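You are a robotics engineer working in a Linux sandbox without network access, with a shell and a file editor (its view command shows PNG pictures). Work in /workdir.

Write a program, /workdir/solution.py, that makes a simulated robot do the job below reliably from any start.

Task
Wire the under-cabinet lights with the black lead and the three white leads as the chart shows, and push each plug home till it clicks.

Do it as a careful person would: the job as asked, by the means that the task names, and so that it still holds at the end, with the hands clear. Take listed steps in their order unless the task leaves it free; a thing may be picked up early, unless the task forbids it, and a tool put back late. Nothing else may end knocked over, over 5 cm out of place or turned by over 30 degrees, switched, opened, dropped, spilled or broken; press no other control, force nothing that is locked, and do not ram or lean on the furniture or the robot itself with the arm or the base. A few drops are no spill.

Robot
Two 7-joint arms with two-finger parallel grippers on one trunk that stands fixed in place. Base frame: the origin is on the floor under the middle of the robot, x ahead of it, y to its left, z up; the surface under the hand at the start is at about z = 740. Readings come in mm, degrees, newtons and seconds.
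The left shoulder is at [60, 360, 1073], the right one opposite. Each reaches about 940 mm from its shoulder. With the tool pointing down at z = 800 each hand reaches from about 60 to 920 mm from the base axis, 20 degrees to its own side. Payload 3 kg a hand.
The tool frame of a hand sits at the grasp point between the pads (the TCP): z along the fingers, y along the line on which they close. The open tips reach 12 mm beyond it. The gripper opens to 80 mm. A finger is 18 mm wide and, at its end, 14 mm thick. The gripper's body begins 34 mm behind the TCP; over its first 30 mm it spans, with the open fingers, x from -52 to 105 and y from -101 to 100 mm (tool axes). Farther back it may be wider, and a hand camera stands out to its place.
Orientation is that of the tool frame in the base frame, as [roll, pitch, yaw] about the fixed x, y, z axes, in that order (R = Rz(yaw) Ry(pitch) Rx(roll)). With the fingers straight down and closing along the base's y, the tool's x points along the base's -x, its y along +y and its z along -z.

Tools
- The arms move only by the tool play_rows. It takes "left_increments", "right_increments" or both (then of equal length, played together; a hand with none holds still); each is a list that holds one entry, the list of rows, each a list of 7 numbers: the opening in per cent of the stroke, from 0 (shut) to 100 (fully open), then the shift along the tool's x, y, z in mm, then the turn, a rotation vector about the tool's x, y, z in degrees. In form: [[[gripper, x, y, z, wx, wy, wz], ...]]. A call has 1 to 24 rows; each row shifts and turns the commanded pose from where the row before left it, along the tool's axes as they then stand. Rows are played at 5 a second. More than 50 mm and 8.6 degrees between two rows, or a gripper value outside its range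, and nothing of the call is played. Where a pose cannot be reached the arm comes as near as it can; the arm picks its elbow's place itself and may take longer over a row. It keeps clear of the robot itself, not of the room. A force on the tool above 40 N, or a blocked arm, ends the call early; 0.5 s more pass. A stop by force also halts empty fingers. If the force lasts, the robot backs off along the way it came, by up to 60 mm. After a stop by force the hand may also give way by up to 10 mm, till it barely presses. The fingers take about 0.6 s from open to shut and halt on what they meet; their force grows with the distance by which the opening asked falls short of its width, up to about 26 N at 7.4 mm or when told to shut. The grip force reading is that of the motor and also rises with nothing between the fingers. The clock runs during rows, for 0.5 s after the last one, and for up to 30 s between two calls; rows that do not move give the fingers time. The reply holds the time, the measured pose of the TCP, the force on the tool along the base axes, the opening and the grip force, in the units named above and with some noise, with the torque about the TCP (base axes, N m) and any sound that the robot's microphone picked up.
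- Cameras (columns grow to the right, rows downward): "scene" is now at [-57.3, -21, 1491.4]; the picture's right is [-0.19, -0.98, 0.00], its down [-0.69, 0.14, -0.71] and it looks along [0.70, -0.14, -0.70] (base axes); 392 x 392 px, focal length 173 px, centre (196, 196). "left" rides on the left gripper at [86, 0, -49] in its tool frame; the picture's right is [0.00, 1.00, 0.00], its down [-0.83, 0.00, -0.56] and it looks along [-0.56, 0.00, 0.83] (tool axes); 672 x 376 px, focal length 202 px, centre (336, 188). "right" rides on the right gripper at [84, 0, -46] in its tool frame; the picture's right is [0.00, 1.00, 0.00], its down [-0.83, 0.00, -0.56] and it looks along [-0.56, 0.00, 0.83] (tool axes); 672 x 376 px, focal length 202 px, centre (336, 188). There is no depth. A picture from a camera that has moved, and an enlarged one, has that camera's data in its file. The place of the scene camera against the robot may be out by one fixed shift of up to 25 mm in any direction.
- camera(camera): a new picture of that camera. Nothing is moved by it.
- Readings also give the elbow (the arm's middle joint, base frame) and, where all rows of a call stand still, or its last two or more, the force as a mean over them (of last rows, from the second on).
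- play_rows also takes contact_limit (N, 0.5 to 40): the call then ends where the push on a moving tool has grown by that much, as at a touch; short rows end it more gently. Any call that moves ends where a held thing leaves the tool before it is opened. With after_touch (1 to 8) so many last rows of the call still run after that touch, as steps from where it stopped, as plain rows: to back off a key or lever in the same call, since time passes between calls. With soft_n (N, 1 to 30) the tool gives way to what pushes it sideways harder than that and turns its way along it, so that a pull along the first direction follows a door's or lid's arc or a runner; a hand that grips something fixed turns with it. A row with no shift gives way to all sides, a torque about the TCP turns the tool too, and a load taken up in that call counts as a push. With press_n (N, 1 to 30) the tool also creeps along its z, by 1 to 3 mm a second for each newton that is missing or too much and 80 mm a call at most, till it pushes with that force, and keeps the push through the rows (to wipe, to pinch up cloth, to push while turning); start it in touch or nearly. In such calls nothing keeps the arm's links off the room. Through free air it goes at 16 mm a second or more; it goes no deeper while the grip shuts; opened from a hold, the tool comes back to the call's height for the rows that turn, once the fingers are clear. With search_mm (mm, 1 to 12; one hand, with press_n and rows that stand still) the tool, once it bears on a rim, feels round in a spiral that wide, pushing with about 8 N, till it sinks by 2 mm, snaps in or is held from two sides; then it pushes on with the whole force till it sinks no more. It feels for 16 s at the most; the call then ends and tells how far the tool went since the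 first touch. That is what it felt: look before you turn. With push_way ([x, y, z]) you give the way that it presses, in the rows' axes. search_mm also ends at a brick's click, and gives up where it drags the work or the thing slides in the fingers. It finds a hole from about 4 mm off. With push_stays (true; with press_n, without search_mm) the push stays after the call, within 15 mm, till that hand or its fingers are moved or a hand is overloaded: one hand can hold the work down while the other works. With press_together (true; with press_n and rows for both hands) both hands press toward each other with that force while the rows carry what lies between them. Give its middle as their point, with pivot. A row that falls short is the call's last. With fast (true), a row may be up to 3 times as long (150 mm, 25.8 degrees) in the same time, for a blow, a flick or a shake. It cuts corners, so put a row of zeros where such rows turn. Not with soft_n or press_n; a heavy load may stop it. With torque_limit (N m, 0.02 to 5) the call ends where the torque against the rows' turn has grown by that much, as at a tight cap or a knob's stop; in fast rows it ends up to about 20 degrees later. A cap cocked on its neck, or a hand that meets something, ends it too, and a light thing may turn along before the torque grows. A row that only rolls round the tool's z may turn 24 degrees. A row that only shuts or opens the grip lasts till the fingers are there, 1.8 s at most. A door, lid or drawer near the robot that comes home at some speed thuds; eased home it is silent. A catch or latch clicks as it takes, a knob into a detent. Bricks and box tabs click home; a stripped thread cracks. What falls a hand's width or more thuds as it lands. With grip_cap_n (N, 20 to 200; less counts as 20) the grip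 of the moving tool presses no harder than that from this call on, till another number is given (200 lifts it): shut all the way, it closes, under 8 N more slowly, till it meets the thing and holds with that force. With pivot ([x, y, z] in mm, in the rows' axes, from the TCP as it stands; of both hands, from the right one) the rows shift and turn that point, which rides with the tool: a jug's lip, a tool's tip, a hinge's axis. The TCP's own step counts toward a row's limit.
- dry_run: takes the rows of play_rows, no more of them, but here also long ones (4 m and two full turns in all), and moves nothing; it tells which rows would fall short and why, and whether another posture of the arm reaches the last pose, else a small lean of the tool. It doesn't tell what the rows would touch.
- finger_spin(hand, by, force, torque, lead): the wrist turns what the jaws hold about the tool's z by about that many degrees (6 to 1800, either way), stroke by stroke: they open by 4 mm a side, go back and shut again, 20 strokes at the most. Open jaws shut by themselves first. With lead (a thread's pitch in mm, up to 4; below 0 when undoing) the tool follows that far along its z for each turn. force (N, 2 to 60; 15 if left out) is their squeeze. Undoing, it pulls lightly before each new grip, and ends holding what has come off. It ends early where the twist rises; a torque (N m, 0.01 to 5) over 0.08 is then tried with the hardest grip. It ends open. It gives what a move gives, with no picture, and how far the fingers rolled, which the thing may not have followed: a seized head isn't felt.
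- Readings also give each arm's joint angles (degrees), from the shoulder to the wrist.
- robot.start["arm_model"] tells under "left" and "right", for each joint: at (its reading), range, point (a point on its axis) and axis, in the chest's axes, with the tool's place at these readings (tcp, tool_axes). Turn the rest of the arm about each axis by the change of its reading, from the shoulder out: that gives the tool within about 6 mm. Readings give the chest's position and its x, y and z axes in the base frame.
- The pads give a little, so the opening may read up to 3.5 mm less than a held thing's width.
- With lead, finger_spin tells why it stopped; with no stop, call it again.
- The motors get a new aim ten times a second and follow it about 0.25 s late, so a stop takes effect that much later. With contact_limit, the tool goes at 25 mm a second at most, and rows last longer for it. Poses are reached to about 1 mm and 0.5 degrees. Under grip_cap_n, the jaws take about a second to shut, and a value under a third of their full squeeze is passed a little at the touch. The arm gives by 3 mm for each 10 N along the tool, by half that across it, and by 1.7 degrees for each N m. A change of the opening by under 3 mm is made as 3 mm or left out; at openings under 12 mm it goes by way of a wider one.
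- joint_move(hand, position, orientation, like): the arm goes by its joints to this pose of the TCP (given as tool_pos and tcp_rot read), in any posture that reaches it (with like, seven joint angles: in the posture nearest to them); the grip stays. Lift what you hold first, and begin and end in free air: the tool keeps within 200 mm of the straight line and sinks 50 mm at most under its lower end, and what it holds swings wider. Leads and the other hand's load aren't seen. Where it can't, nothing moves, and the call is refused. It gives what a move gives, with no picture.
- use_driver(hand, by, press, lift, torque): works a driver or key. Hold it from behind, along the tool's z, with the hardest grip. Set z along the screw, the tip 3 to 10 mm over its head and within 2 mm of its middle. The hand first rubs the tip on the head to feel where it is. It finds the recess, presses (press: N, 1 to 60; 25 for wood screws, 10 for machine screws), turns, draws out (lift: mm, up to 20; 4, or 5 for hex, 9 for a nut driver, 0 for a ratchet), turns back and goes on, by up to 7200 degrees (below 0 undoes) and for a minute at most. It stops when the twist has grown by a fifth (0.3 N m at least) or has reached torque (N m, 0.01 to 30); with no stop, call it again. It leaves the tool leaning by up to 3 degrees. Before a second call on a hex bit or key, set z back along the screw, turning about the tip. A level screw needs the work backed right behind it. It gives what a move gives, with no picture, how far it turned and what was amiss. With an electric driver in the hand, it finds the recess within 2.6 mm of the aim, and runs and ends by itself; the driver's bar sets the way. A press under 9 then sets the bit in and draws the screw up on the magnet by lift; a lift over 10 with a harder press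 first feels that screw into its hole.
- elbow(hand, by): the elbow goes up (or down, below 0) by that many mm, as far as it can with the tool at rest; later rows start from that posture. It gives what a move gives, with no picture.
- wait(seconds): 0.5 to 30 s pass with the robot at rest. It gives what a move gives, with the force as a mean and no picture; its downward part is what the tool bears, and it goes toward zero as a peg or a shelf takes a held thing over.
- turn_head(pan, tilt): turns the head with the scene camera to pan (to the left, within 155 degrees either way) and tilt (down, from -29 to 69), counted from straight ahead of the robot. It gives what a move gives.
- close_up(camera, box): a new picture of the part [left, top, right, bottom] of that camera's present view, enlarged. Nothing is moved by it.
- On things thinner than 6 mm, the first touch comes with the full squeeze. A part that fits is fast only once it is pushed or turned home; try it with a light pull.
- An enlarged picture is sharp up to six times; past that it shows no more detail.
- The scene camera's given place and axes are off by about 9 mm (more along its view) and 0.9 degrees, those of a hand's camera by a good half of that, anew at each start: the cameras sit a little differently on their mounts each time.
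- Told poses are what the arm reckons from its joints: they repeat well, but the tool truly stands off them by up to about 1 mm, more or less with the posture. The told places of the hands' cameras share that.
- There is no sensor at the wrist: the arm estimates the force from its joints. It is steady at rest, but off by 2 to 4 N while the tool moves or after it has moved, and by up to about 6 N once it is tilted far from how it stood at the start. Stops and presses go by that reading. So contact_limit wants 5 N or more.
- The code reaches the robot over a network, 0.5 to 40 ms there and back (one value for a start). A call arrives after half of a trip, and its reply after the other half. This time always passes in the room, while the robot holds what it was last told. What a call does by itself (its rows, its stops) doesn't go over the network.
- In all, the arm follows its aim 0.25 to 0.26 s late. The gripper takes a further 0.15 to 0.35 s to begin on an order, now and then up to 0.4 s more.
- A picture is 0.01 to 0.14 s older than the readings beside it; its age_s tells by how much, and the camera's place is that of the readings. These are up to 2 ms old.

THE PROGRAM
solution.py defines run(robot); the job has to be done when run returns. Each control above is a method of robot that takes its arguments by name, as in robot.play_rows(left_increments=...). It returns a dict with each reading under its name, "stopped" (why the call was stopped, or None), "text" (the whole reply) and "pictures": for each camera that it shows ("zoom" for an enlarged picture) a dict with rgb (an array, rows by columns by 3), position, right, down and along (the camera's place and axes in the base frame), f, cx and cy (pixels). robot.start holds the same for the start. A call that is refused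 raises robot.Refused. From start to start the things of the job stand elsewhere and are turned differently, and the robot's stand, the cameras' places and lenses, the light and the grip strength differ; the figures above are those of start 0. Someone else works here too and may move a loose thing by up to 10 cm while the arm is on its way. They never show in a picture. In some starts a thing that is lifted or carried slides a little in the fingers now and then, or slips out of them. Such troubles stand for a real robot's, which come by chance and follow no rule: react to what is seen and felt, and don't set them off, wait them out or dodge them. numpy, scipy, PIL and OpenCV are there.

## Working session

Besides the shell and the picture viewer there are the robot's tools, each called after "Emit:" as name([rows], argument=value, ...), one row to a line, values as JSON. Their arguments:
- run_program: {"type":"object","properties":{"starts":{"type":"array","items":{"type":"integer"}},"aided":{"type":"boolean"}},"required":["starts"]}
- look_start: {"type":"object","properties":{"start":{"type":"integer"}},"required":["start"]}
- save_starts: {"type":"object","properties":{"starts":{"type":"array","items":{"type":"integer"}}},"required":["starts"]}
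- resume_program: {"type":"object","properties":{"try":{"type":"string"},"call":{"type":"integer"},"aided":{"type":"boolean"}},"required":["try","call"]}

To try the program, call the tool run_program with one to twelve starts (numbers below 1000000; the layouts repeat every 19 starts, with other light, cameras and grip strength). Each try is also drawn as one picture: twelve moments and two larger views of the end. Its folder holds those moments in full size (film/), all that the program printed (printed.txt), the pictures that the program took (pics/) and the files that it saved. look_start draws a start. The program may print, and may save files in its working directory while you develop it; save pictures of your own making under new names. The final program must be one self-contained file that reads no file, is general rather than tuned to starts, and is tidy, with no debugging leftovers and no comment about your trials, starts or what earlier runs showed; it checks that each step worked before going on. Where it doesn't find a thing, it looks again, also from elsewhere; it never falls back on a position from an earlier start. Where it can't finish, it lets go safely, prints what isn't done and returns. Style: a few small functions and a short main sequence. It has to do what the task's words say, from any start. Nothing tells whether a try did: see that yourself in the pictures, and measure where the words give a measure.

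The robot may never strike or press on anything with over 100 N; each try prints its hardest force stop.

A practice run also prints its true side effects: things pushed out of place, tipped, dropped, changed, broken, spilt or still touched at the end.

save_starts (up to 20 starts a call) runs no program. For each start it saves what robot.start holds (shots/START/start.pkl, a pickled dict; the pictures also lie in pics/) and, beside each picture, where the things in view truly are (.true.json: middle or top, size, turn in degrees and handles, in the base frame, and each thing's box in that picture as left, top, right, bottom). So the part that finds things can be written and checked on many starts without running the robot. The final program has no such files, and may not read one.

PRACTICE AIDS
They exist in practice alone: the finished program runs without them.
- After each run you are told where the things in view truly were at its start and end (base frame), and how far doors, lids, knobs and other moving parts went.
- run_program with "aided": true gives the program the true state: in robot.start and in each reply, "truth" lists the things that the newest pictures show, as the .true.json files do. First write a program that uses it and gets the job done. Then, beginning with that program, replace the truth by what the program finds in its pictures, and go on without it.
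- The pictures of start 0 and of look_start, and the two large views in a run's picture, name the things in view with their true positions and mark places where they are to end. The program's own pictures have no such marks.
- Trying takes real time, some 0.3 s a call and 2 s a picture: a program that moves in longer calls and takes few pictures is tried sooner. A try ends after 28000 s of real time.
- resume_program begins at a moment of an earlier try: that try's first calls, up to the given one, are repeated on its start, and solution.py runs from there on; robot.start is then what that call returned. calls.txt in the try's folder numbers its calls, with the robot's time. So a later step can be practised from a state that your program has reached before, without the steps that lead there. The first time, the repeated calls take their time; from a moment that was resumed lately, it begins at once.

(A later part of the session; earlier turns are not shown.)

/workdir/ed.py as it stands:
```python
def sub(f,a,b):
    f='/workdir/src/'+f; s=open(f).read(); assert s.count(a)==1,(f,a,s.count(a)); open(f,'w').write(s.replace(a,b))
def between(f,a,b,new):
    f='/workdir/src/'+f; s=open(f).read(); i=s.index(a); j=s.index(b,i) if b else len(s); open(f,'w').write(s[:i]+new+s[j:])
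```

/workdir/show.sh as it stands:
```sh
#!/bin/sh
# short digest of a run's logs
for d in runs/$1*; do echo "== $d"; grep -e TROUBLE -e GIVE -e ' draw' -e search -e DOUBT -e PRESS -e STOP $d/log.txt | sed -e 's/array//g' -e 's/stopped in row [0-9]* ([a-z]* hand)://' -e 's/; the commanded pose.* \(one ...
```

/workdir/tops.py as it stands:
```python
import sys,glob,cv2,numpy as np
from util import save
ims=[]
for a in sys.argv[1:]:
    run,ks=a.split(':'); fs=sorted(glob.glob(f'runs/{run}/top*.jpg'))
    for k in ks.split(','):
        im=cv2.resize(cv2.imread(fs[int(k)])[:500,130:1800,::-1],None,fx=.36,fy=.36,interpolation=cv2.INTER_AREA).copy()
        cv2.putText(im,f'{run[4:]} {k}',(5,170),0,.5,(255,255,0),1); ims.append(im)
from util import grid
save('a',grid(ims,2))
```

Emit:
run_program(starts=[57,58,67,64,62,71,75,70])

```text
start 57: the program ran to its end; ended at 988 s after 483 calls; force stops 0; side effects: none; picture: runs/014_start57/film.png
truly, at the start (base frame, mm): black lead middle [689.0, 110.0, 743.0]; black plug middle [688.0, 266.0, 746.0], turned 23.0 degrees; black plug middle [691.0, -46.0, 746.0], turned 93.0 degrees; white lead middle [659.0, -82.0, 744.0]; white plug middle [680.0, 151.0, 746.0], turned 140.0 degrees; white plug middle [669.0, -311.0, 746.0], turned -164.0 degrees; white lead middle [676.0, -139.0, 743.0]; white plug middle [623.0, 91.0, 746.0], turned -75.0 degrees; white plug middle [725.0, -369.0, 746.0], turned 79.0 degrees; white lead middle [620.0, 3.0, 743.0]; white plug middle [647.0, 237.0, 746.0], turned -99.0 degrees; white plug middle [592.0, -231.0, 746.0], turned 84.0 degrees; toe kick clip middle [681.0, 467.0, 755.0], turned -80.0 degrees; toe kick clip middle [806.0, 462.0, 755.0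], turned -105.0 degrees; leveling foot middle [623.0, 552.0, 759.0], turned -90.0 degrees
truly, at the end (base frame, mm): black lead middle [689.0, 110.0, 743.0]; black plug middle [688.0, 266.0, 746.0], turned 15.0 degrees; black plug middle [691.0, -46.0, 746.0], turned 105.0 degrees; white lead middle [629.0, -74.0, 750.0]; white plug middle [656.0, 149.0, 746.0], turned -15.0 degrees; white plug middle [731.0, -220.0, 776.0], turned -166.0 degrees; white lead middle [606.0, -281.0, 750.0]; white plug middle [518.0, -133.0, 689.0], turned -50.0 degrees; white plug middle [730.0, -316.0, 776.0], turned -87.0 degrees; white lead middle [620.0, -112.0, 758.0]; white plug middle [731.0, -32.0, 776.0], turned -89.0 degrees; white plug middle [731.0, -126.0, 776.0], turned 91.0 degrees; leveling foot middle [623.0, 552.0, 759.0], turned -90.0 degrees; toe kick clip middle [681.0, 467.0, 755.0], turned -80.0 degrees; leveling foot middle [708.0, 552.0, 759.0], turned -90.0 degrees; leveling foot middle [793.0, 552.0, 759.0], turned -90.0 degrees
left ['OUT', 'IN', '1', '2']

start 58: the program ran to its end; ended at 573 s after 310 calls; force stops 0; side effects: none; picture: runs/014_start58/film.png
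truly, at the start (base frame, mm): black lead middle [710.0, 89.0, 743.0]; black plug middle [707.0, 245.0, 746.0], turned 60.0 degrees; black plug middle [707.0, -67.0, 746.0], turned 82.0 degrees; white lead middle [585.0, -55.0, 743.0]; white plug middle [574.0, 181.0, 746.0], turned 64.0 degrees; white plug middle [596.0, -290.0, 746.0], turned 103.0 degrees; white lead middle [646.0, 74.0, 743.0]; white plug middle [661.0, 308.0, 746.0], turned 60.0 degrees; white plug middle [657.0, -161.0, 746.0], turned 82.0 degrees; white lead middle [693.0, -22.0, 743.0]; white plug middle [674.0, 212.0, 746.0], turned 74.0 degrees; white plug middle [693.0, -257.0, 746.0], turned 137.0 degrees; toe kick clip middle [681.0, 467.0, 755.0], turned -80.0 degrees; leveling foot middle [623.0, 552.0, 759.0], turned -90.0 degrees; leveling foot middle [708.0, 552.0, 759.0], turned -90.0 degrees; toe kick clip middle [806.0, 462.0, 755.0], turned -105.0 degrees
truly, at the end (base frame, mm): black lead middle [647.0, 149.0, 762.0]; black plug middle [731.0, 195.0, 776.0], turned -53.0 degrees; black plug middle [731.0, 112.0, 776.0], turned 103.0 degrees; white lead middle [640.0, -153.0, 760.0]; white plug middle [731.0, 13.0, 776.0], turned 95.0 degrees; white plug middle [731.0, -315.0, 776.0], turned 172.0 degrees; white lead middle [609.0, -85.0, 756.0]; white plug middle [731.0, -32.0, 776.0], turned 74.0 degrees; white plug middle [731.0, -125.0, 776.0], turned 102.0 degrees; white lead middle [627.0, -84.0, 755.0]; white plug middle [731.0, 58.0, 776.0], turned 91.0 degrees; white plug middle [731.0, -220.0, 776.0], turned -100.0 degrees; leveling foot middle [623.0, 552.0, 759.0], turned -90.0 degrees; toe kick clip middle [681.0, 467.0, 755.0], turned -80.0 degrees;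 leveling foot middle [708.0, 552.0, 759.0], turned -90.0 degrees; toe kick clip middle [806.0, 462.0, 755.0], turned -105.0 degrees
left []

start 67: the program ran to its end; ended at 714 s after 363 calls; force stops 0; side effects: none; picture: runs/014_start67/film.png
truly, at the start (base frame, mm): black lead middle [756.0, 126.0, 743.0]; black plug middle [762.0, 282.0, 746.0], turned -15.0 degrees; black plug middle [750.0, -29.0, 746.0], turned -81.0 degrees; white lead middle [711.0, 20.0, 744.0]; white plug middle [724.0, 254.0, 747.0], turned -100.0 degrees; white plug middle [715.0, -215.0, 746.0], turned 170.0 degrees; white lead middle [675.0, -9.0, 743.0]; white plug middle [671.0, 227.0, 746.0], turned 63.0 degrees; white plug middle [679.0, -245.0, 746.0], turned 102.0 degrees; white lead middle [717.0, 87.0, 743.0]; white plug middle [695.0, 321.0, 746.0], turned -178.0 degrees; white plug middle [736.0, -148.0, 746.0], turned 34.0 degrees
truly, at the end (base frame, mm): black lead middle [756.0, 126.0, 743.0]; black plug middle [762.0, 282.0, 746.0], turned -15.0 degrees; black plug middle [750.0, -29.0, 746.0], turned -81.0 degrees; white lead middle [634.0, -140.0, 750.0]; white plug middle [592.0, -37.0, 672.0], turned -148.0 degrees; white plug middle [781.0, -170.0, 776.0], turned 72.0 degrees; white lead middle [693.0, -100.0, 754.0]; white plug middle [781.0, 63.0, 776.0], turned -24.0 degrees; white plug middle [781.0, -265.0, 776.0], turned -179.0 degrees; white lead middle [662.0, -33.0, 753.0]; white plug middle [781.0, 18.0, 776.0], turned 90.0 degrees; white plug middle [781.0, -75.0, 776.0], turned 170.0 degrees; leveling foot middle [673.0, 602.0, 759.0], turned -90.0 degrees; toe kick clip middle [731.0, 517.0, 755.0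], turned -80.0 degrees; leveling foot middle [758.0, 602.0, 759.0], turned -90.0 degrees
left ['OUT', 'IN', '1']

start 64: the program ran to its end; ended at 610 s after 327 calls; force stops 0; side effects: none; picture: runs/014_start64/film.png
truly, at the start (base frame, mm): black lead middle [693.0, 59.0, 743.0]; black plug middle [680.0, 214.0, 746.0], turned -7.0 degrees; black plug middle [706.0, -97.0, 746.0], turned -71.0 degrees; white lead middle [630.0, -125.0, 743.0]; white plug middle [660.0, 108.0, 746.0], turned 93.0 degrees; white plug middle [603.0, -358.0, 746.0], turned -55.0 degrees; white lead middle [655.0, -6.0, 744.0]; white plug middle [628.0, 228.0, 746.0], turned 80.0 degrees; white plug middle [669.0, -241.0, 746.0], turned 101.0 degrees; white lead middle [682.0, 46.0, 743.0]; white plug middle [662.0, 281.0, 746.0], turned 68.0 degrees; white plug middle [702.0, -189.0, 746.0], turned 103.0 degrees; toe kick clip middle [681.0, 467.0, 755.0], turned -80.0 degrees
truly, at the end (base frame, mm): black lead middle [648.0, 149.0, 762.0]; black plug middle [731.0, 195.0, 776.0], turned -50.0 degrees; black plug middle [731.0, 112.0, 776.0], turned 140.0 degrees; white lead middle [642.0, -151.0, 755.0]; white plug middle [731.0, 13.0, 776.0], turned 79.0 degrees; white plug middle [731.0, -315.0, 776.0], turned 139.0 degrees; white lead middle [627.0, -84.0, 755.0]; white plug middle [731.0, 58.0, 776.0], turned -168.0 degrees; white plug middle [731.0, -220.0, 776.0], turned -114.0 degrees; white lead middle [609.0, -83.0, 755.0]; white plug middle [731.0, -32.0, 776.0], turned -63.0 degrees; white plug middle [731.0, -125.0, 776.0], turned -106.0 degrees; leveling foot middle [623.0, 552.0, 759.0], turned -90.0 degrees; toe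 kick clip middle [681.0, 467.0, 755.0], turned -80.0 degrees; leveling foot middle [708.0, 552.0, 759.0], turned -90.0 degrees; leveling foot middle [793.0, 552.0, 759.0], turned -90.0 degrees
left []

start 62: the program ran to its end; ended at 610 s after 328 calls; force stops 0; side effects: none; picture: runs/014_start62/film.png
truly, at the start (base frame, mm): black lead middle [698.0, 14.0, 743.0]; black plug middle [706.0, 169.0, 746.0], turned -14.0 degrees; black plug middle [685.0, -142.0, 746.0], turned -98.0 degrees; white lead middle [632.0, -124.0, 743.0]; white plug middle [615.0, 108.0, 746.0], turned 112.0 degrees; white plug middle [614.0, -359.0, 746.0], turned 90.0 degrees; white lead middle [674.0, 23.0, 743.0]; white plug middle [638.0, 256.0, 746.0], turned 96.0 degrees; white plug middle [709.0, -210.0, 746.0], turned 131.0 degrees; white lead middle [581.0, -41.0, 743.0]; white plug middle [574.0, 194.0, 746.0], turned 63.0 degrees; white plug middle [588.0, -277.0, 746.0], turned 102.0 degrees; toe kick clip middle [681.0, 467.0, 755.0], turned -80.0 degrees; toe kick clip middle [806.0, 462.0, 755.0], turned -105.0 degrees; leveling foot middle [623.0, 552.0, 759.0], turned -90.0 degrees; leveling foot middle [708.0, 552.0, 759.0], turned -90.0 degrees
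truly, at the end (base frame, mm): black lead middle [647.0, 149.0, 762.0]; black plug middle [731.0, 195.0, 776.0], turned -162.0 degrees; black plug middle [731.0, 112.0, 776.0], turned -114.0 degrees; white lead middle [647.0, -143.0, 755.0]; white plug middle [731.0, 13.0, 776.0], turned 41.0 degrees; white plug middle [731.0, -315.0, 776.0], turned 98.0 degrees; white lead middle [625.0, -28.0, 760.0]; white plug middle [731.0, -32.0, 776.0], turned -90.0 degrees; white plug middle [731.0, -125.0, 776.0], turned 91.0 degrees; white lead middle [628.0, -83.0, 755.0]; white plug middle [731.0, 58.0, 776.0], turned 19.0 degrees; white plug middle [731.0, -220.0, 776.0], turned 129.0 degrees; leveling foot middle [623.0, 552.0, 759.0], turned -90.0 degrees; toe kick clip middle [681.0, 467.0, 755.0], turned -80.0 degrees; leveling foot middle [708.0, 552.0, 759.0], turned -90.0 degrees; leveling foot middle [793.0, 552.0, 759.0], turned -90.0 degrees
left []

start 71: the program ran to its end; ended at 55 s after 39 calls; force stops 0; side effects: none; picture: runs/014_start71/film.png
truly, at the start (base frame, mm): black lead middle [701.0, 85.0, 743.0]; black plug middle [694.0, 240.0, 746.0], turned -8.0 degrees; black plug middle [708.0, -71.0, 746.0], turned -77.0 degrees; white lead middle [677.0, -68.0, 743.0]; white plug middle [672.0, 167.0, 746.0], turned 82.0 degrees; white plug middle [684.0, -304.0, 746.0], turned 109.0 degrees; white lead middle [621.0, -54.0, 744.0]; white plug middle [659.0, 177.0, 746.0], turned -27.0 degrees; white plug middle [629.0, -286.0, 746.0], turned 166.0 degrees; white lead middle [641.0, 16.0, 744.0]; white plug middle [605.0, 242.0, 746.0], turned 28.0 degrees; white plug middle [734.0, -199.0, 746.0], turned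 -57.0 degrees; toe kick clip middle [681.0, 467.0, 755.0], turned -80.0 degrees; leveling foot middle [623.0, 552.0, 759.0], turned -90.0 degrees; leveling foot middle [708.0, 552.0, 759.0], turned -90.0 degrees; toe kick clip middle [806.0, 462.0, 755.0], turned -105.0 degrees
truly, at the end (base frame, mm): black lead middle [701.0, 85.0, 743.0]; black plug middle [694.0, 240.0, 746.0], turned -8.0 degrees; black plug middle [708.0, -71.0, 746.0], turned -77.0 degrees; white lead middle [677.0, -68.0, 743.0]; white plug middle [672.0, 167.0, 746.0], turned 82.0 degrees; white plug middle [684.0, -304.0, 746.0], turned 109.0 degrees; white lead middle [621.0, -54.0, 744.0]; white plug middle [659.0, 177.0, 746.0], turned -27.0 degrees; white plug middle [629.0, -286.0, 746.0], turned 166.0 degrees; white lead middle [641.0, 16.0, 744.0]; white plug middle [605.0, 242.0, 746.0], turned 28.0 degrees; white plug middle [734.0, -199.0, 746.0], turned -57.0 degrees; leveling foot middle [623.0, 552.0, 759.0], turned -90.0 degrees; toe kick clip middle [681.0, 467.0, 755.0], turned -80.0 degrees; leveling foot middle [708.0, 552.0, 759.0], turned -90.0 degrees; toe kick clip middle [806.0, 462.0, 755.0], turned -105.0 degrees
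left ['OUT', 'IN', '1', '2', '3', 'A', 'B', 'C']

start 75: the program ran to its end; ended at 604 s after 328 calls; force stops 0; side effects: none; picture: runs/014_start75/film.png
truly, at the start (base frame, mm): black lead middle [712.0, 111.0, 743.0]; black plug middle [707.0, 267.0, 746.0], turned -11.0 degrees; black plug middle [717.0, -45.0, 746.0], turned -77.0 degrees; white lead middle [668.0, -16.0, 743.0]; white plug middle [673.0, 219.0, 746.0], turned 61.0 degrees; white plug middle [663.0, -252.0, 746.0], turned 99.0 degrees; white lead middle [631.0, -43.0, 743.0]; white plug middle [639.0, 193.0, 746.0], turned 60.0 degrees; white plug middle [623.0, -279.0, 746.0], turned 99.0 degrees; white lead middle [618.0, 111.0, 743.0]; white plug middle [625.0, 346.0, 746.0], turned 60.0 degrees; white plug middle [611.0, -125.0, 746.0], turned 99.0 degrees; toe kick clip middle [681.0, 467.0, 755.0], turned -80.0 degrees; toe kick clip middle [806.0, 462.0, 755.0], turned -105.0 degrees; leveling foot middle [623.0, 552.0, 759.0], turned -90.0 degrees; leveling foot middle [708.0, 552.0, 759.0], turned -90.0 degrees
truly, at the end (base frame, mm): black lead middle [648.0, 149.0, 762.0]; black plug middle [731.0, 195.0, 776.0], turned 34.0 degrees; black plug middle [731.0, 112.0, 776.0], turned -108.0 degrees; white lead middle [627.0, -82.0, 754.0]; white plug middle [731.0, 58.0, 776.0], turned -49.0 degrees; white plug middle [731.0, -220.0, 776.0], turned 138.0 degrees; white lead middle [640.0, -152.0, 758.0]; white plug middle [731.0, 13.0, 775.0], turned -8.0 degrees; white plug middle [730.0, -315.0, 775.0], turned -173.0 degrees; white lead middle [609.0, -85.0, 756.0]; white plug middle [730.0, -32.0, 776.0], turned -12.0 degrees; white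 plug middle [731.0, -125.0, 776.0], turned 161.0 degrees; leveling foot middle [623.0, 552.0, 759.0], turned -90.0 degrees; toe kick clip middle [681.0, 467.0, 755.0], turned -80.0 degrees; leveling foot middle [708.0, 552.0, 759.0], turned -90.0 degrees; leveling foot middle [793.0, 552.0, 759.0], turned -90.0 degrees
left []

start 70: the program ran to its end; ended at 685 s after 363 calls; force stops 0; side effects: none; picture: runs/014_start70/film.png
truly, at the start (base frame, mm): black lead middle [699.0, 120.0, 743.0]; black plug middle [682.0, 275.0, 746.0], turned 90.0 degrees; black plug middle [700.0, -35.0, 746.0], turned 141.0 degrees; white lead middle [679.0, -127.0, 747.0]; white plug middle [685.0, 106.0, 747.0], turned -82.0 degrees; white plug middle [657.0, -360.0, 746.0], turned 144.0 degrees; white lead middle [723.0, -143.0, 743.0]; white plug middle [722.0, 91.0, 746.0], turned 174.0 degrees; white plug middle [714.0, -378.0, 746.0], turned 132.0 degrees; white lead middle [669.0, 39.0, 743.0]; white plug middle [641.0, 273.0, 746.0], turned 39.0 degrees; white plug middle [701.0, -194.0, 746.0], turned 103.0 degrees; toe kick clip middle [681.0, 467.0, 755.0], turned -80.0 degrees
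truly, at the end (base frame, mm): black lead middle [648.0, 149.0, 762.0]; black plug middle [731.0, 195.0, 776.0], turned -65.0 degrees; black plug middle [731.0, 112.0, 776.0], turned -109.0 degrees; white lead middle [627.0, -85.0, 757.0]; white plug middle [731.0, 58.0, 776.0], turned 81.0 degrees; white plug middle [731.0, -220.0, 776.0], turned 101.0 degrees; white lead middle [642.0, -152.0, 755.0]; white plug middle [731.0, 13.0, 776.0], turned 72.0 degrees; white plug middle [731.0, -315.0, 776.0], turned -155.0 degrees; white lead middle [610.0, -81.0, 754.0]; white plug middle [731.0, -32.0, 776.0], turned 145.0 degrees; white plug middle [730.0, -125.0, 776.0], turned 112.0 degrees; leveling foot middle [623.0, 552.0, 759.0], turned -90.0 degrees; toe kick clip middle [681.0, 467.0, 755.0], turned -80.0 degrees; leveling foot middle [708.0, 552.0, 759.0], turned -90.0 degrees; leveling foot middle [793.0, 552.0, 759.0], turned -90.0 degrees
left []
```

```bash
cd /workdir
cat runs/014_start71/log.txt; for s in 57 67 58 64 62 75 70; do ./show.sh 014_start$s | head -6 | cut -c1-140; done; rm -f v/a.png; python3 tops.py 014_start57:3,4,5,6 014_start67:0,1,2,3,4,5 014_start62:4,5 014_start58:3,4
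```

```text
calib left 19 19 [ 4.15 -2.37  9.19 -0.2  -0.44 -0.09] [ 7.4559e+02 -3.1990e+01  7.7574e+02 -1.1000e-01] 0.19 0.5
calib right 16 16 [-3.36  3.07 -6.13 -0.46  0.26 -0.49] [ 7.4387e+02 -3.3410e+01  7.7551e+02 -1.1000e-01] 0.09 0.19
chart [[0.31, 0.91, 0.36], [0.3, 0.42, 0.63], [0.77, 0.4, 0.42]]
chart [[0.33, 0.39, 0.41], [0.23, 0.5, 0.36], [0.26, 0.37, 0.32]]
chart [[0.27, 0.42, 0.39], [0.3, 0.38, 0.4], [0.31, 0.38, 0.41]]
chart [[0.21, 0.42, 0.39], [0.31, 0.4, 0.43], [0.33, 0.38, 0.42]]
GIVE UP the chart could not be read
Stopped: the chart could not be read
Not done: no plug has clicked into OUT, IN, 1, 2, 3, A, B, C
== runs/014_start57
 draw C ('slide', 'right', 0, ([ -19., -337.]), ([ -65., -337.]), ([ -62., -337.]), -78, 24, 13)
DOUBT 0.9206636157706143
DOUBT 0.9906173797237585
 draw 2 ('slide', 'right', 0, ([-157., -99.]), ([-125., -119.]), ([-122., -119.]), 98, 12, 30)
DOUBT 0.5770784942073135
== runs/014_start67
 STOP right {'contact_limit': 8} the force on the tool changed by as much as was asked; the commanded pose now lies on the row's line, as fa
DOUBT 18.159622955725872
DOUBT 18.01820041257433
DOUBT 17.714863446355714
TROUBLE the white plug is no longer where it was seen
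== runs/014_start58
 draw IN ('draw_by_plug', 'left', 65, ([-37., 277.]), ([-140., 457.]), ([-36., 167.]), -82, 60, 6)
 drawn None 11.2
== runs/014_start64
 draw A ('slide', 'right', 0, ([ -43., -157.]), ([ -45., -137.]), ([ -42., -137.]), -86, 14, 28)
 STOP left {'contact_limit': 8} the force on the tool changed by as much as was asked; the commanded pose now lies on the row's line, as far
 draw IN ('draw_by_plug', 'left', 65, ([-64., 246.]), ([-140., 426.]), ([-53., 127.]), -83, 23, 11)
 drawn None 11.2
== runs/014_start62
 draw A ('slide', 'right', 0, ([ -36., -178.]), ([ -65., -178.]), ([ -62., -178.]), -84, 33, 31)
 STOP right {'contact_limit': 8} the force on the tool changed by as much as was asked; the commanded pose now lies on the row's line, as fa
 draw IN ('draw_by_plug', 'left', 66, ([-57., 170.]), ([-140., 410.]), ([-90., 110.]), -87, 9, 8)
 drawn None 11.3
== runs/014_start75
 draw A ('slide', 'right', 0, ([-133., -93.]), ([-150., -93.]), ([-147., -93.]), -92, 13, 33)
 draw IN ('draw_by_plug', 'left', 65, ([-37., 298.]), ([-140., 463.]), ([-33., 176.]), -84, 69, 4)
 drawn None 11.1
== runs/014_start70
 draw 2 ('slide', 'left', 0, ([-23., 124.]), ([-70., 84.]), ([-67., 84.]), 94, -1, 7)
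 draw A ('slide', 'right', 0, ([ -44., -162.]), ([ -55., -172.]), ([ -52., -172.]), -86, 11, 31)
 STOP right {'contact_limit': 8} the force on the tool changed by as much as was asked; the commanded pose now lies on the row's line, as fa
 STOP right {'press_n': 12, 'push_way': [-0.9999980436677011, 0.0009308556845458263, 0.0017453276097413452], 'search_mm': 5} it sank and bea
 search it sank and bears again, or is held from two sides None
```

View /workdir/v/a.png

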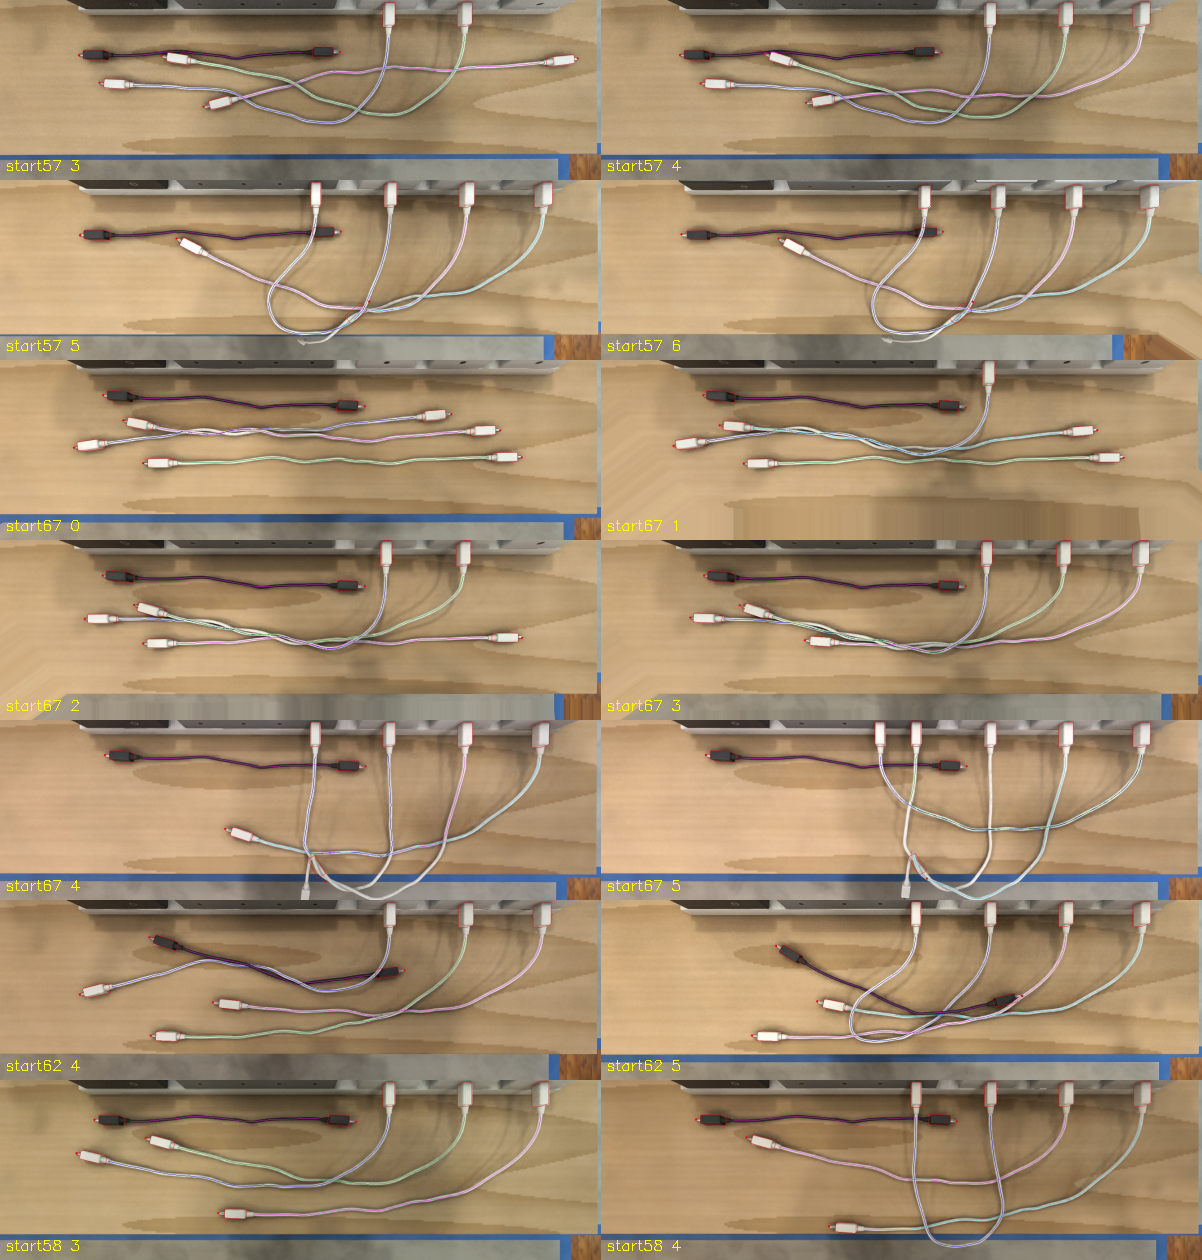

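```bash
cd /workdir && rm -f v/a.png; python3 tops.py 011_start10:5,6 011_start3:5,6,7,-1 011_start4:5,6,7,-1 011_start6:5,6,7,-1 011_start14:4,5; ls runs/014_start71/pics | tail -12 | tr '\n' ' '; tail -9 runs/014_start71/calls.txt | cut -c1-120
```

```text
035_zoom.json 035_zoom.png 038_scene.json 038_scene.png 039_zoom.json 039_zoom.png 041_zoom.json 041_zoom.png 044_zoom.json 044_zoom.png 046_zoom.json 046_zoom.png 31 43.5 s camera
32 43.6 s close_up
33 47.0 s play_rows
34 47.0 s close_up
35 49.0 s play_rows
36 49.0 s close_up
37 51.4 s play_rows
38 51.4 s close_up
39 55.2 s play_rows
```

View /workdir/v/a.png

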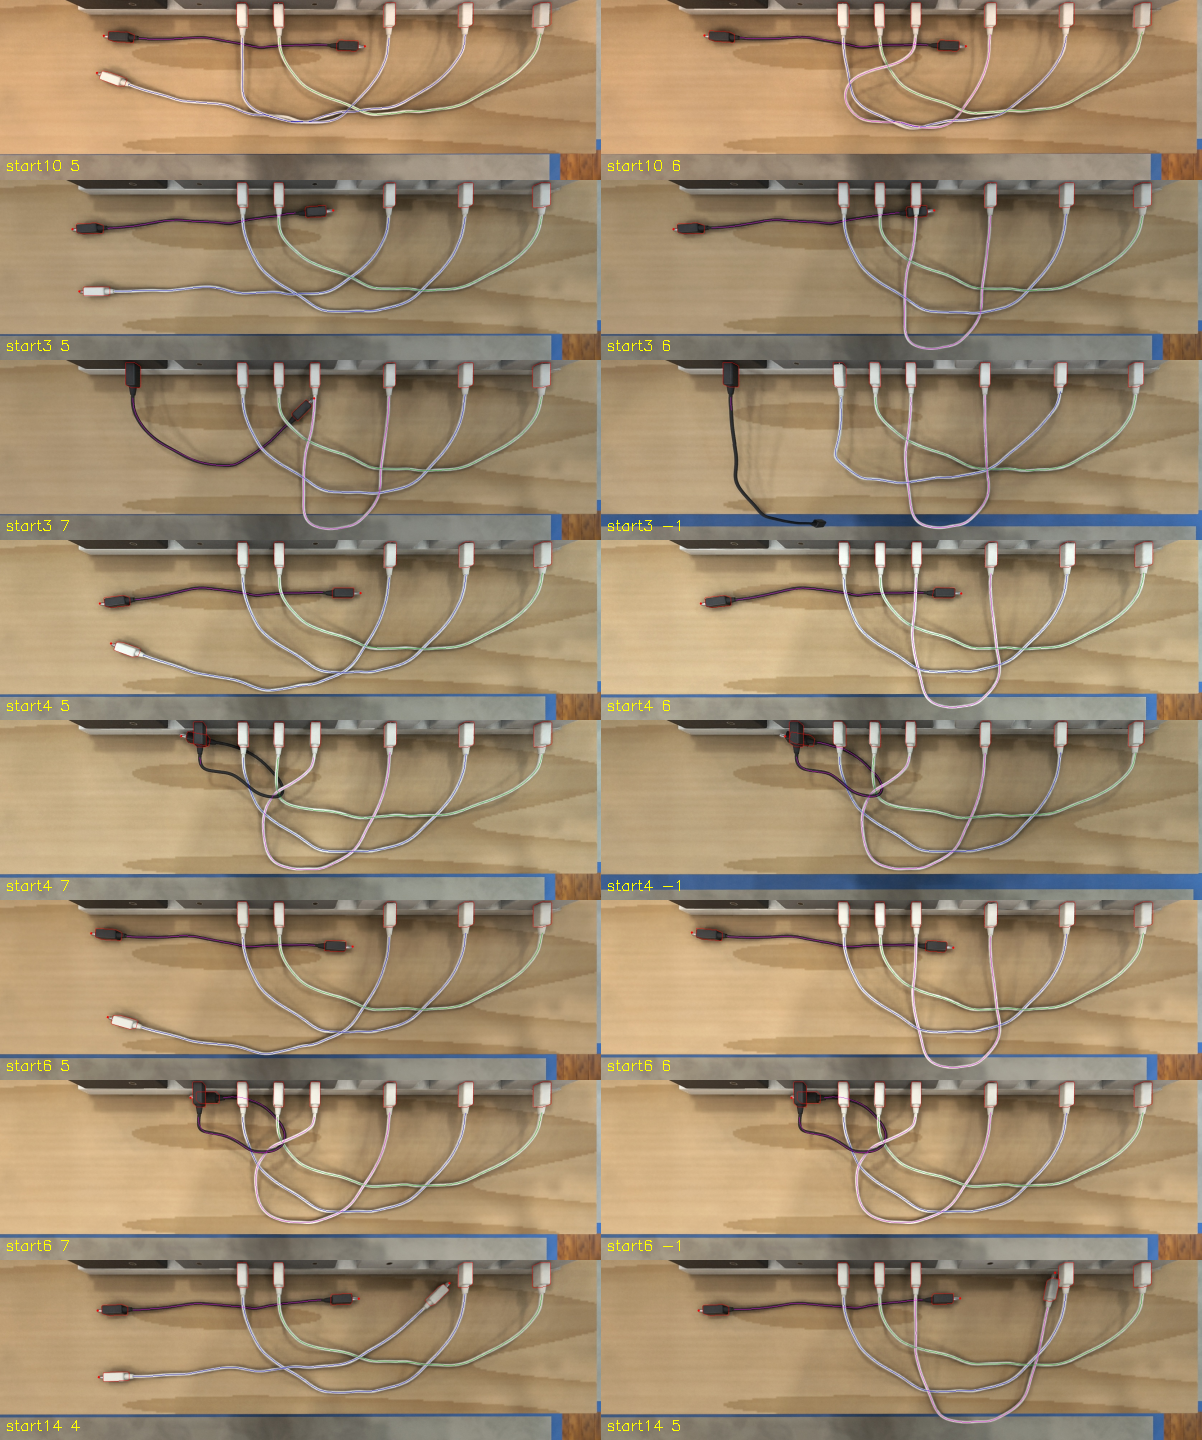

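```bash
cd /workdir && ./build.sh && wc -l solution.py src/*.py && cat src/a_head.py src/b_view.py src/c_hand.py src/d_rail.py
```

```text
  1120 solution.py
    39 src/a_head.py
    56 src/b_view.py
    99 src/c_hand.py
   100 src/d_rail.py
    66 src/d_schart.py
   278 src/e_leads.py
   248 src/f_work.py
   146 src/g_plan.py
    48 src/x_debug.py
    40 src/y_main.py
  2240 total
"""Wires the under-cabinet lights: reads the chart, follows each lead in the pictures and pushes its plugs home.

Lengths are in mm and angles in degrees. The rail's frame has its origin in the mouth of the socket DIMMER 3,
x into the boxes, y along the row to the left and z up.
"""
import itertools
from contextlib import suppress
from dataclasses import dataclass, field
from functools import partial

import cv2
import numpy as np
from scipy import ndimage, sparse
from scipy.optimize import least_squares, linear_sum_assignment
from scipy.spatial.transform import Rotation

# The parts.
SOCKETS = {'OUT': 227, 'IN': 144, '1': 90, '2': 45, '3': 0, 'A': -93, 'B': -188, 'C': -283}  # A to C: the lamps
LAMPS = 'ABC'
ORDER = ['A', 'B', 'C', '3', '2', '1', 'IN', 'OUT']   # no plug has to be carried back over a finished lead
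BENCH, BOX_TOP, LAMP_TOP = -36.0, 16.0, 22.0   # heights in the rail's frame
BENCH_Z = 740.0

DOWN = np.diag([-1.0, 1.0, -1.0])
X, Y, Z = np.eye(3)


class Trouble(Exception):
    """A step that did not work."""


def turn(axes, *angles):
    return Rotation.from_euler(axes, angles if len(axes) > 1 else angles[0], degrees=True).as_matrix()


def blur(image, sigma):
    return cv2.GaussianBlur(np.asarray(image, np.float32), (0, 0), sigma)


# ---------------------------------------------------------------- pictures

class View:
    """A picture with its camera's pose, corrected by the shift and turn `fix` along the camera's own axes."""

    def __init__(self, picture, fix=np.zeros(6)):
        self.picture, self.rgb, self.f = picture, picture['rgb'], picture['f']
        axes = np.array([picture['right'], picture['down'], picture['along']], float).T
        self.eye = np.asarray(picture['position'], float) + axes @ fix[:3]
        self.axes = axes @ Rotation.from_rotvec(fix[3:], degrees=True).as_matrix()
        self.centre = np.array([picture['cx'], picture['cy']]) - 0.5

    def project(self, points):
        q = (points - self.eye) @ self.axes
        return self.centre + self.f * q[..., :2] / np.maximum(q[..., 2:], 1e-3)

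    def warp(self, points):
        """The colours seen at a grid of points; black where the picture does not show them."""
        pixels = np.clip(self.project(points), -9, 9999).astype(np.float32)
        return cv2.remap(self.rgb, pixels, None, cv2.INTER_LINEAR).astype(np.float32)

    def shows(self, points, margin=1):
        pixels = self.project(points)
        return ((pixels >= margin) & (pixels <= np.array(self.rgb.shape[1::-1]) - 1 - margin)).all(-1)


def grid(xs, ys, zs):
    """Points on a plane, as rows by columns by 3; one of the three arguments is a single number."""
    return np.stack(np.meshgrid(xs, ys, zs, indexing='ij'), -1).squeeze().astype(float)


def warmth(rgb):
    """High on wood, near zero on white, grey and black things."""
    return (rgb[..., 0] - rgb[..., 2]) / (rgb[..., 0] + rgb[..., 2] + 20)


@dataclass
class Frame:
    origin: np.ndarray
    axes: np.ndarray

    def __call__(self, points):
        return self.origin + np.asarray(points, float) @ self.axes.T

    def local(self, points):
        return (points - self.origin) @ self.axes


def upright(pose):
    return Frame(np.array(pose[:3], float), turn('z', pose[3]))


def socket_point(name):
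    return np.array([0.0, SOCKETS[name], 0.0])


# ---------------------------------------------------------------- hands

def attitude(angles):
    """The tool's axes for (yaw, roll, lean). With all three zero it points down and its camera is on the robot's side."""
    return turn('ZXY', angles[0], angles[1], -angles[2]) @ DOWN


class Hand:
    def __init__(self, robot, side):
        self.robot, self.side, self.sign = robot, side, 1 if side == 'left' else -1
        self.fix, self.rail_pose, self.opening, self.parked = np.zeros(6), None, 80.0, False
        self.angles = np.zeros(3)
        self.take(robot.start)
        view = View(robot.start['pictures'][side])
        self.mount = Frame(self.tool.local(view.eye), self.tool.axes.T @ view.axes)
        self.lens = {k: view.picture[k] for k in ('rgb', 'f', 'cx', 'cy')}

    @property
    def rail(self):
        return upright(self.rail_pose)

    def take(self, reply):
        """Keeps the readings of a reply."""
        self.reply = reply
        self.tool = Frame(np.array(reply[self.side + '_tool_pos'], float), turn('xyz', *reply[self.side + '_tcp_rot']))
        self.force = np.array(reply[self.side + '_wrist_force'], float)
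        self.width = reply[self.side + '_gripper_width']
        yaw, roll, lean = Rotation.from_matrix(self.tool.axes @ DOWN).as_euler('ZXY', degrees=True)
        self.angles = np.array([self.angles[0] + (yaw - self.angles[0] + 180) % 360 - 180, roll, -lean])
        return reply

    def rows(self, poses, speed=200.0):
        """Rows that lead through the poses, each a position and (yaw, roll, lean), at `speed` mm a second."""
        rows, place, angles, axes = [], self.tool.origin, self.angles, self.tool.axes
        for goal, goal_angles in poses:
            shift, change = np.asarray(goal) - place, np.asarray(goal_angles) - angles
            count = int(np.ceil(max(np.linalg.norm(shift) * 5 / speed, np.linalg.norm(change) / 7.5, 1e-3)))
            for i in range(1, count + 1):
                after = attitude(angles + change * i / count)
                spin = Rotation.from_matrix(axes.T @ after).as_rotvec(degrees=True)
                rows.append([self.opening / 0.8, *(shift @ axes / count), *spin])
                axes = after
            place, angles = place + shift, angles + change
        return np.array(rows).tolist()

    def still(self, count):
        return [[self.opening / 0.8] + [0.0] * 6] * count

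    def play(self, rows, **options):
        self.parked = False
        for i in range(0, len(rows), 24):
            self.take(self.robot.play_rows(**{self.side + '_increments': [rows[i:i + 24]]}, **options))
            if self.reply['stopped']:
                print('  STOP', self.side, options, self.reply['stopped'][:150], self.tool.origin.round())  # DEV
                break
        return self.reply

    def move(self, *poses, speed=200.0, **options):
        """Moves through the poses and comes to rest. A move that may touch tells whether nothing stopped it."""
        stopped = self.play(self.rows(poses, speed) + self.still(2), **options)['stopped']
        if stopped and not options:
            raise Trouble(stopped)
        return not stopped

    def grip(self, opening):
        self.opening = opening
        self.play(self.still(1))
        self.play(self.still(2))

    def rise(self, height=BENCH_Z + 110):
        if self.tool.origin[2] < height - 5:
            self.move(([*self.tool.origin[:2], height], self.angles))

    def park(self):
        if not self.parked:
            self.rise()
            self.move(([480, 400 * self.sign, BENCH_Z + 260], (0, 0, 0)))
            self.parked = True

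    def camera(self):
        """The camera as it stands now, for working out where things will be in its picture."""
        right, down, along = (self.tool.axes @ self.mount.axes).T
        pose = dict(position=self.tool(self.mount.origin), right=right, down=down, along=along)
        return View({**self.lens, **pose}, self.fix)

    def look(self, points=None):
        """A picture, enlarged to the given points of the room if there are any."""
        if points is None:
            return View(self.robot.camera(camera=self.side)['pictures'][self.side], self.fix)
        camera = self.camera()
        pixels, size = camera.project(np.reshape(points, (-1, 3))), np.array(camera.rgb.shape[1::-1])
        span = size * np.clip((np.ptp(pixels, axis=0) / size).max(), 1 / 6, 1)
        corner = np.clip((pixels.min(0) + pixels.max(0) - span) / 2, 0, size - span)
        return self.enlarge([int(round(v)) for v in (*corner, *(corner + span))])

    def enlarge(self, box):
        return View(self.robot.close_up(camera=self.side, box=box)['pictures']['zoom'], self.fix)


# ---------------------------------------------------------------- the rail and the cameras' true places

def rail_sketch(points):
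    """Brightness and warmth of the row of boxes, seen from above, at points in the rail's frame."""
    x, y = points[..., 0], points[..., 1]
    shade = np.full(x.shape, 0.55, np.float32)
    boxes = [(192, 297, 0.15), (-27, 169, 0.38)] + [(SOCKETS[n] - 36, SOCKETS[n] + 36, 0.65) for n in LAMPS]
    for right, left, grey in boxes:
        shade[(x > -20) & (x < 68) & (y > right) & (y < left)] = grey
    for name in LAMPS:
        shade[np.hypot(x - 45, y - SOCKETS[name]) < 19] = 0.85
    return shade, ((x < -25) | (x > 68) | (y > 300) | (y < -325)).astype(np.float32)


def find_rail(view):
    """The rail's rough pose (x, y, z, yaw) in a picture from above, or None."""
    sketch = rail_sketch(grid(np.arange(-50, 84, 2), np.arange(-330, 316, 2), 0))
    best = (0.9, None)
    for yaw in np.arange(-24, 25, 1.5):
        points = upright([700, 0, BENCH_Z - BENCH + BOX_TOP, yaw])(grid(np.arange(-250, 350, 2), np.arange(-620, 620, 2), 0))
        rgb = view.warp(points)
        match = sum(cv2.matchTemplate(a, b, cv2.TM_CCOEFF_NORMED) for a, b in zip((rgb.mean(2), warmth(rgb)), sketch))
        i, j = np.unravel_index(match.argmax(), match.shape)
        if match[i, j] > best[0]:
            best = (match[i, j], np.array([*points[i + 25, j + 165, :2], BENCH_Z - BENCH, yaw]))
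    return best[1]


def find_holes(view, rail, names, reach):
    """Pixels of those sockets' mouths that the picture shows within `reach` of where the rail has them."""
    steps = np.arange(-reach - 7, reach + 7.1, 0.25)
    radius = np.hypot(*np.mgrid[-28:29, -28:29]) / 4
    dark, rim = (radius < 3.2) * 1.0, (abs(radius - 3.6) < 0.4) * 1.0
    patterns = [blur(p, 2) for p in (-dark, rim - 0.7 * dark, rim)]
    found = {}
    for name in names:
        points = rail(socket_point(name) + grid(0, steps, steps))
        grey = view.warp(points).mean(2)
        match = np.max([cv2.matchTemplate(grey, p, cv2.TM_CCOEFF_NORMED) for p in patterns], axis=0)
        match[ndimage.minimum_filter(view.shows(points), 57)[28:-28, 28:-28] == 0] = 0
        i, j = np.unravel_index(match.argmax(), match.shape)
        if match[i, j] > 0.75 and 0 < min(i, j) and max(i, j) < len(match) - 1:
            peak = [(a - c) / (2 * (a - 2 * b + c) - 1e-9) for a, b, c in (match[i - 1:i + 2, j], match[i, j - 1:j + 2])]
            found[name] = view.project(points[i + 28, j + 28] + rail.axes @ [0, *peak] / 4)
    return found


def fit_camera(sightings, rough):
    """The camera's correction and the rail's pose that best explain the sighted sockets, and each one's error."""
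    prior, spread = np.r_[np.zeros(6), rough], np.array([6, 6, 9, 0.6, 0.6, 0.6, 30, 30, 1.5, 3])

    def errors(x):
        rail = upright(x[6:])
        return np.array([(View(view.picture, x[:6]).project(rail(socket_point(name))) - pixel) * 200 / view.f
                         for view, name, pixel in sightings])

    x = prior
    for scale in (2.0, 0.3):
        x = least_squares(lambda x: np.r_[errors(x).ravel(), 0.15 * (x - prior) / spread], x,
                          loss='cauchy', f_scale=scale, x_scale=spread).x
    return x[:6], x[6:], np.linalg.norm(errors(x), axis=1)


def calibrate(hand, rough):
    """Looks at the sockets from several sides to learn where the rail is and how the camera sits on the hand."""
    middle = socket_point('1' if hand.sign > 0 else 'A')
    stations = [((-75, 0, 50), 0, 20), ((-70, -30, 60), 40, 15), ((-70, 30, 60), -40, 15), ((-60, 0, 85), 0, -5),
                ((-65, 100 * hand.sign, 45), 0, 10), ((-90, -40, 70), 25, 20), ((-90, 40, 70), -25, 20)]
    hand.rail_pose, views = rough, []
    for place, yaw, lean in stations:
        hand.move((hand.rail(middle + place), (hand.rail_pose[3] + yaw, 0, lean)))
        aim = middle + [0, place[1] + 80 * np.sin(np.radians(yaw)), 0]
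        views.append(hand.look(hand.rail(aim + grid(0, [-130, 130], [-25, 25]))))
        for reach in (20, 4):
            sightings = [(view, name, pixel) for view in views for name, pixel
                         in find_holes(View(view.picture, hand.fix), hand.rail, SOCKETS, reach).items()]
            if sightings:
                hand.fix, hand.rail_pose, errors = fit_camera(sightings, rough)
        good = [view for (view, _, _), error in zip(sightings, errors) if error < 0.6] if sightings else []
        if len(good) >= 14 and len(set(good)) >= 5:
            print('calib', hand.side, len(sightings), len(good), hand.fix.round(2), hand.rail_pose.round(2), np.median(errors).round(2), errors.max().round(2))  # DEV
            return True
    return False


def locate_rail(left, right):
    """Finds the rail and calibrates both hands' cameras on it."""
    right.park()
    for place in ([640, 0, 1030], [600, 100, 1090], [600, -80, 1060]):
        left.rise()
        left.move((place, (0, 0, -10)))
        rough = find_rail(left.look())
        if rough is not None and calibrate(left, rough):
            left.park()
            if calibrate(right, left.rail_pose):
                return
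            right.park()
    raise Trouble('the row of sockets was not found')
```

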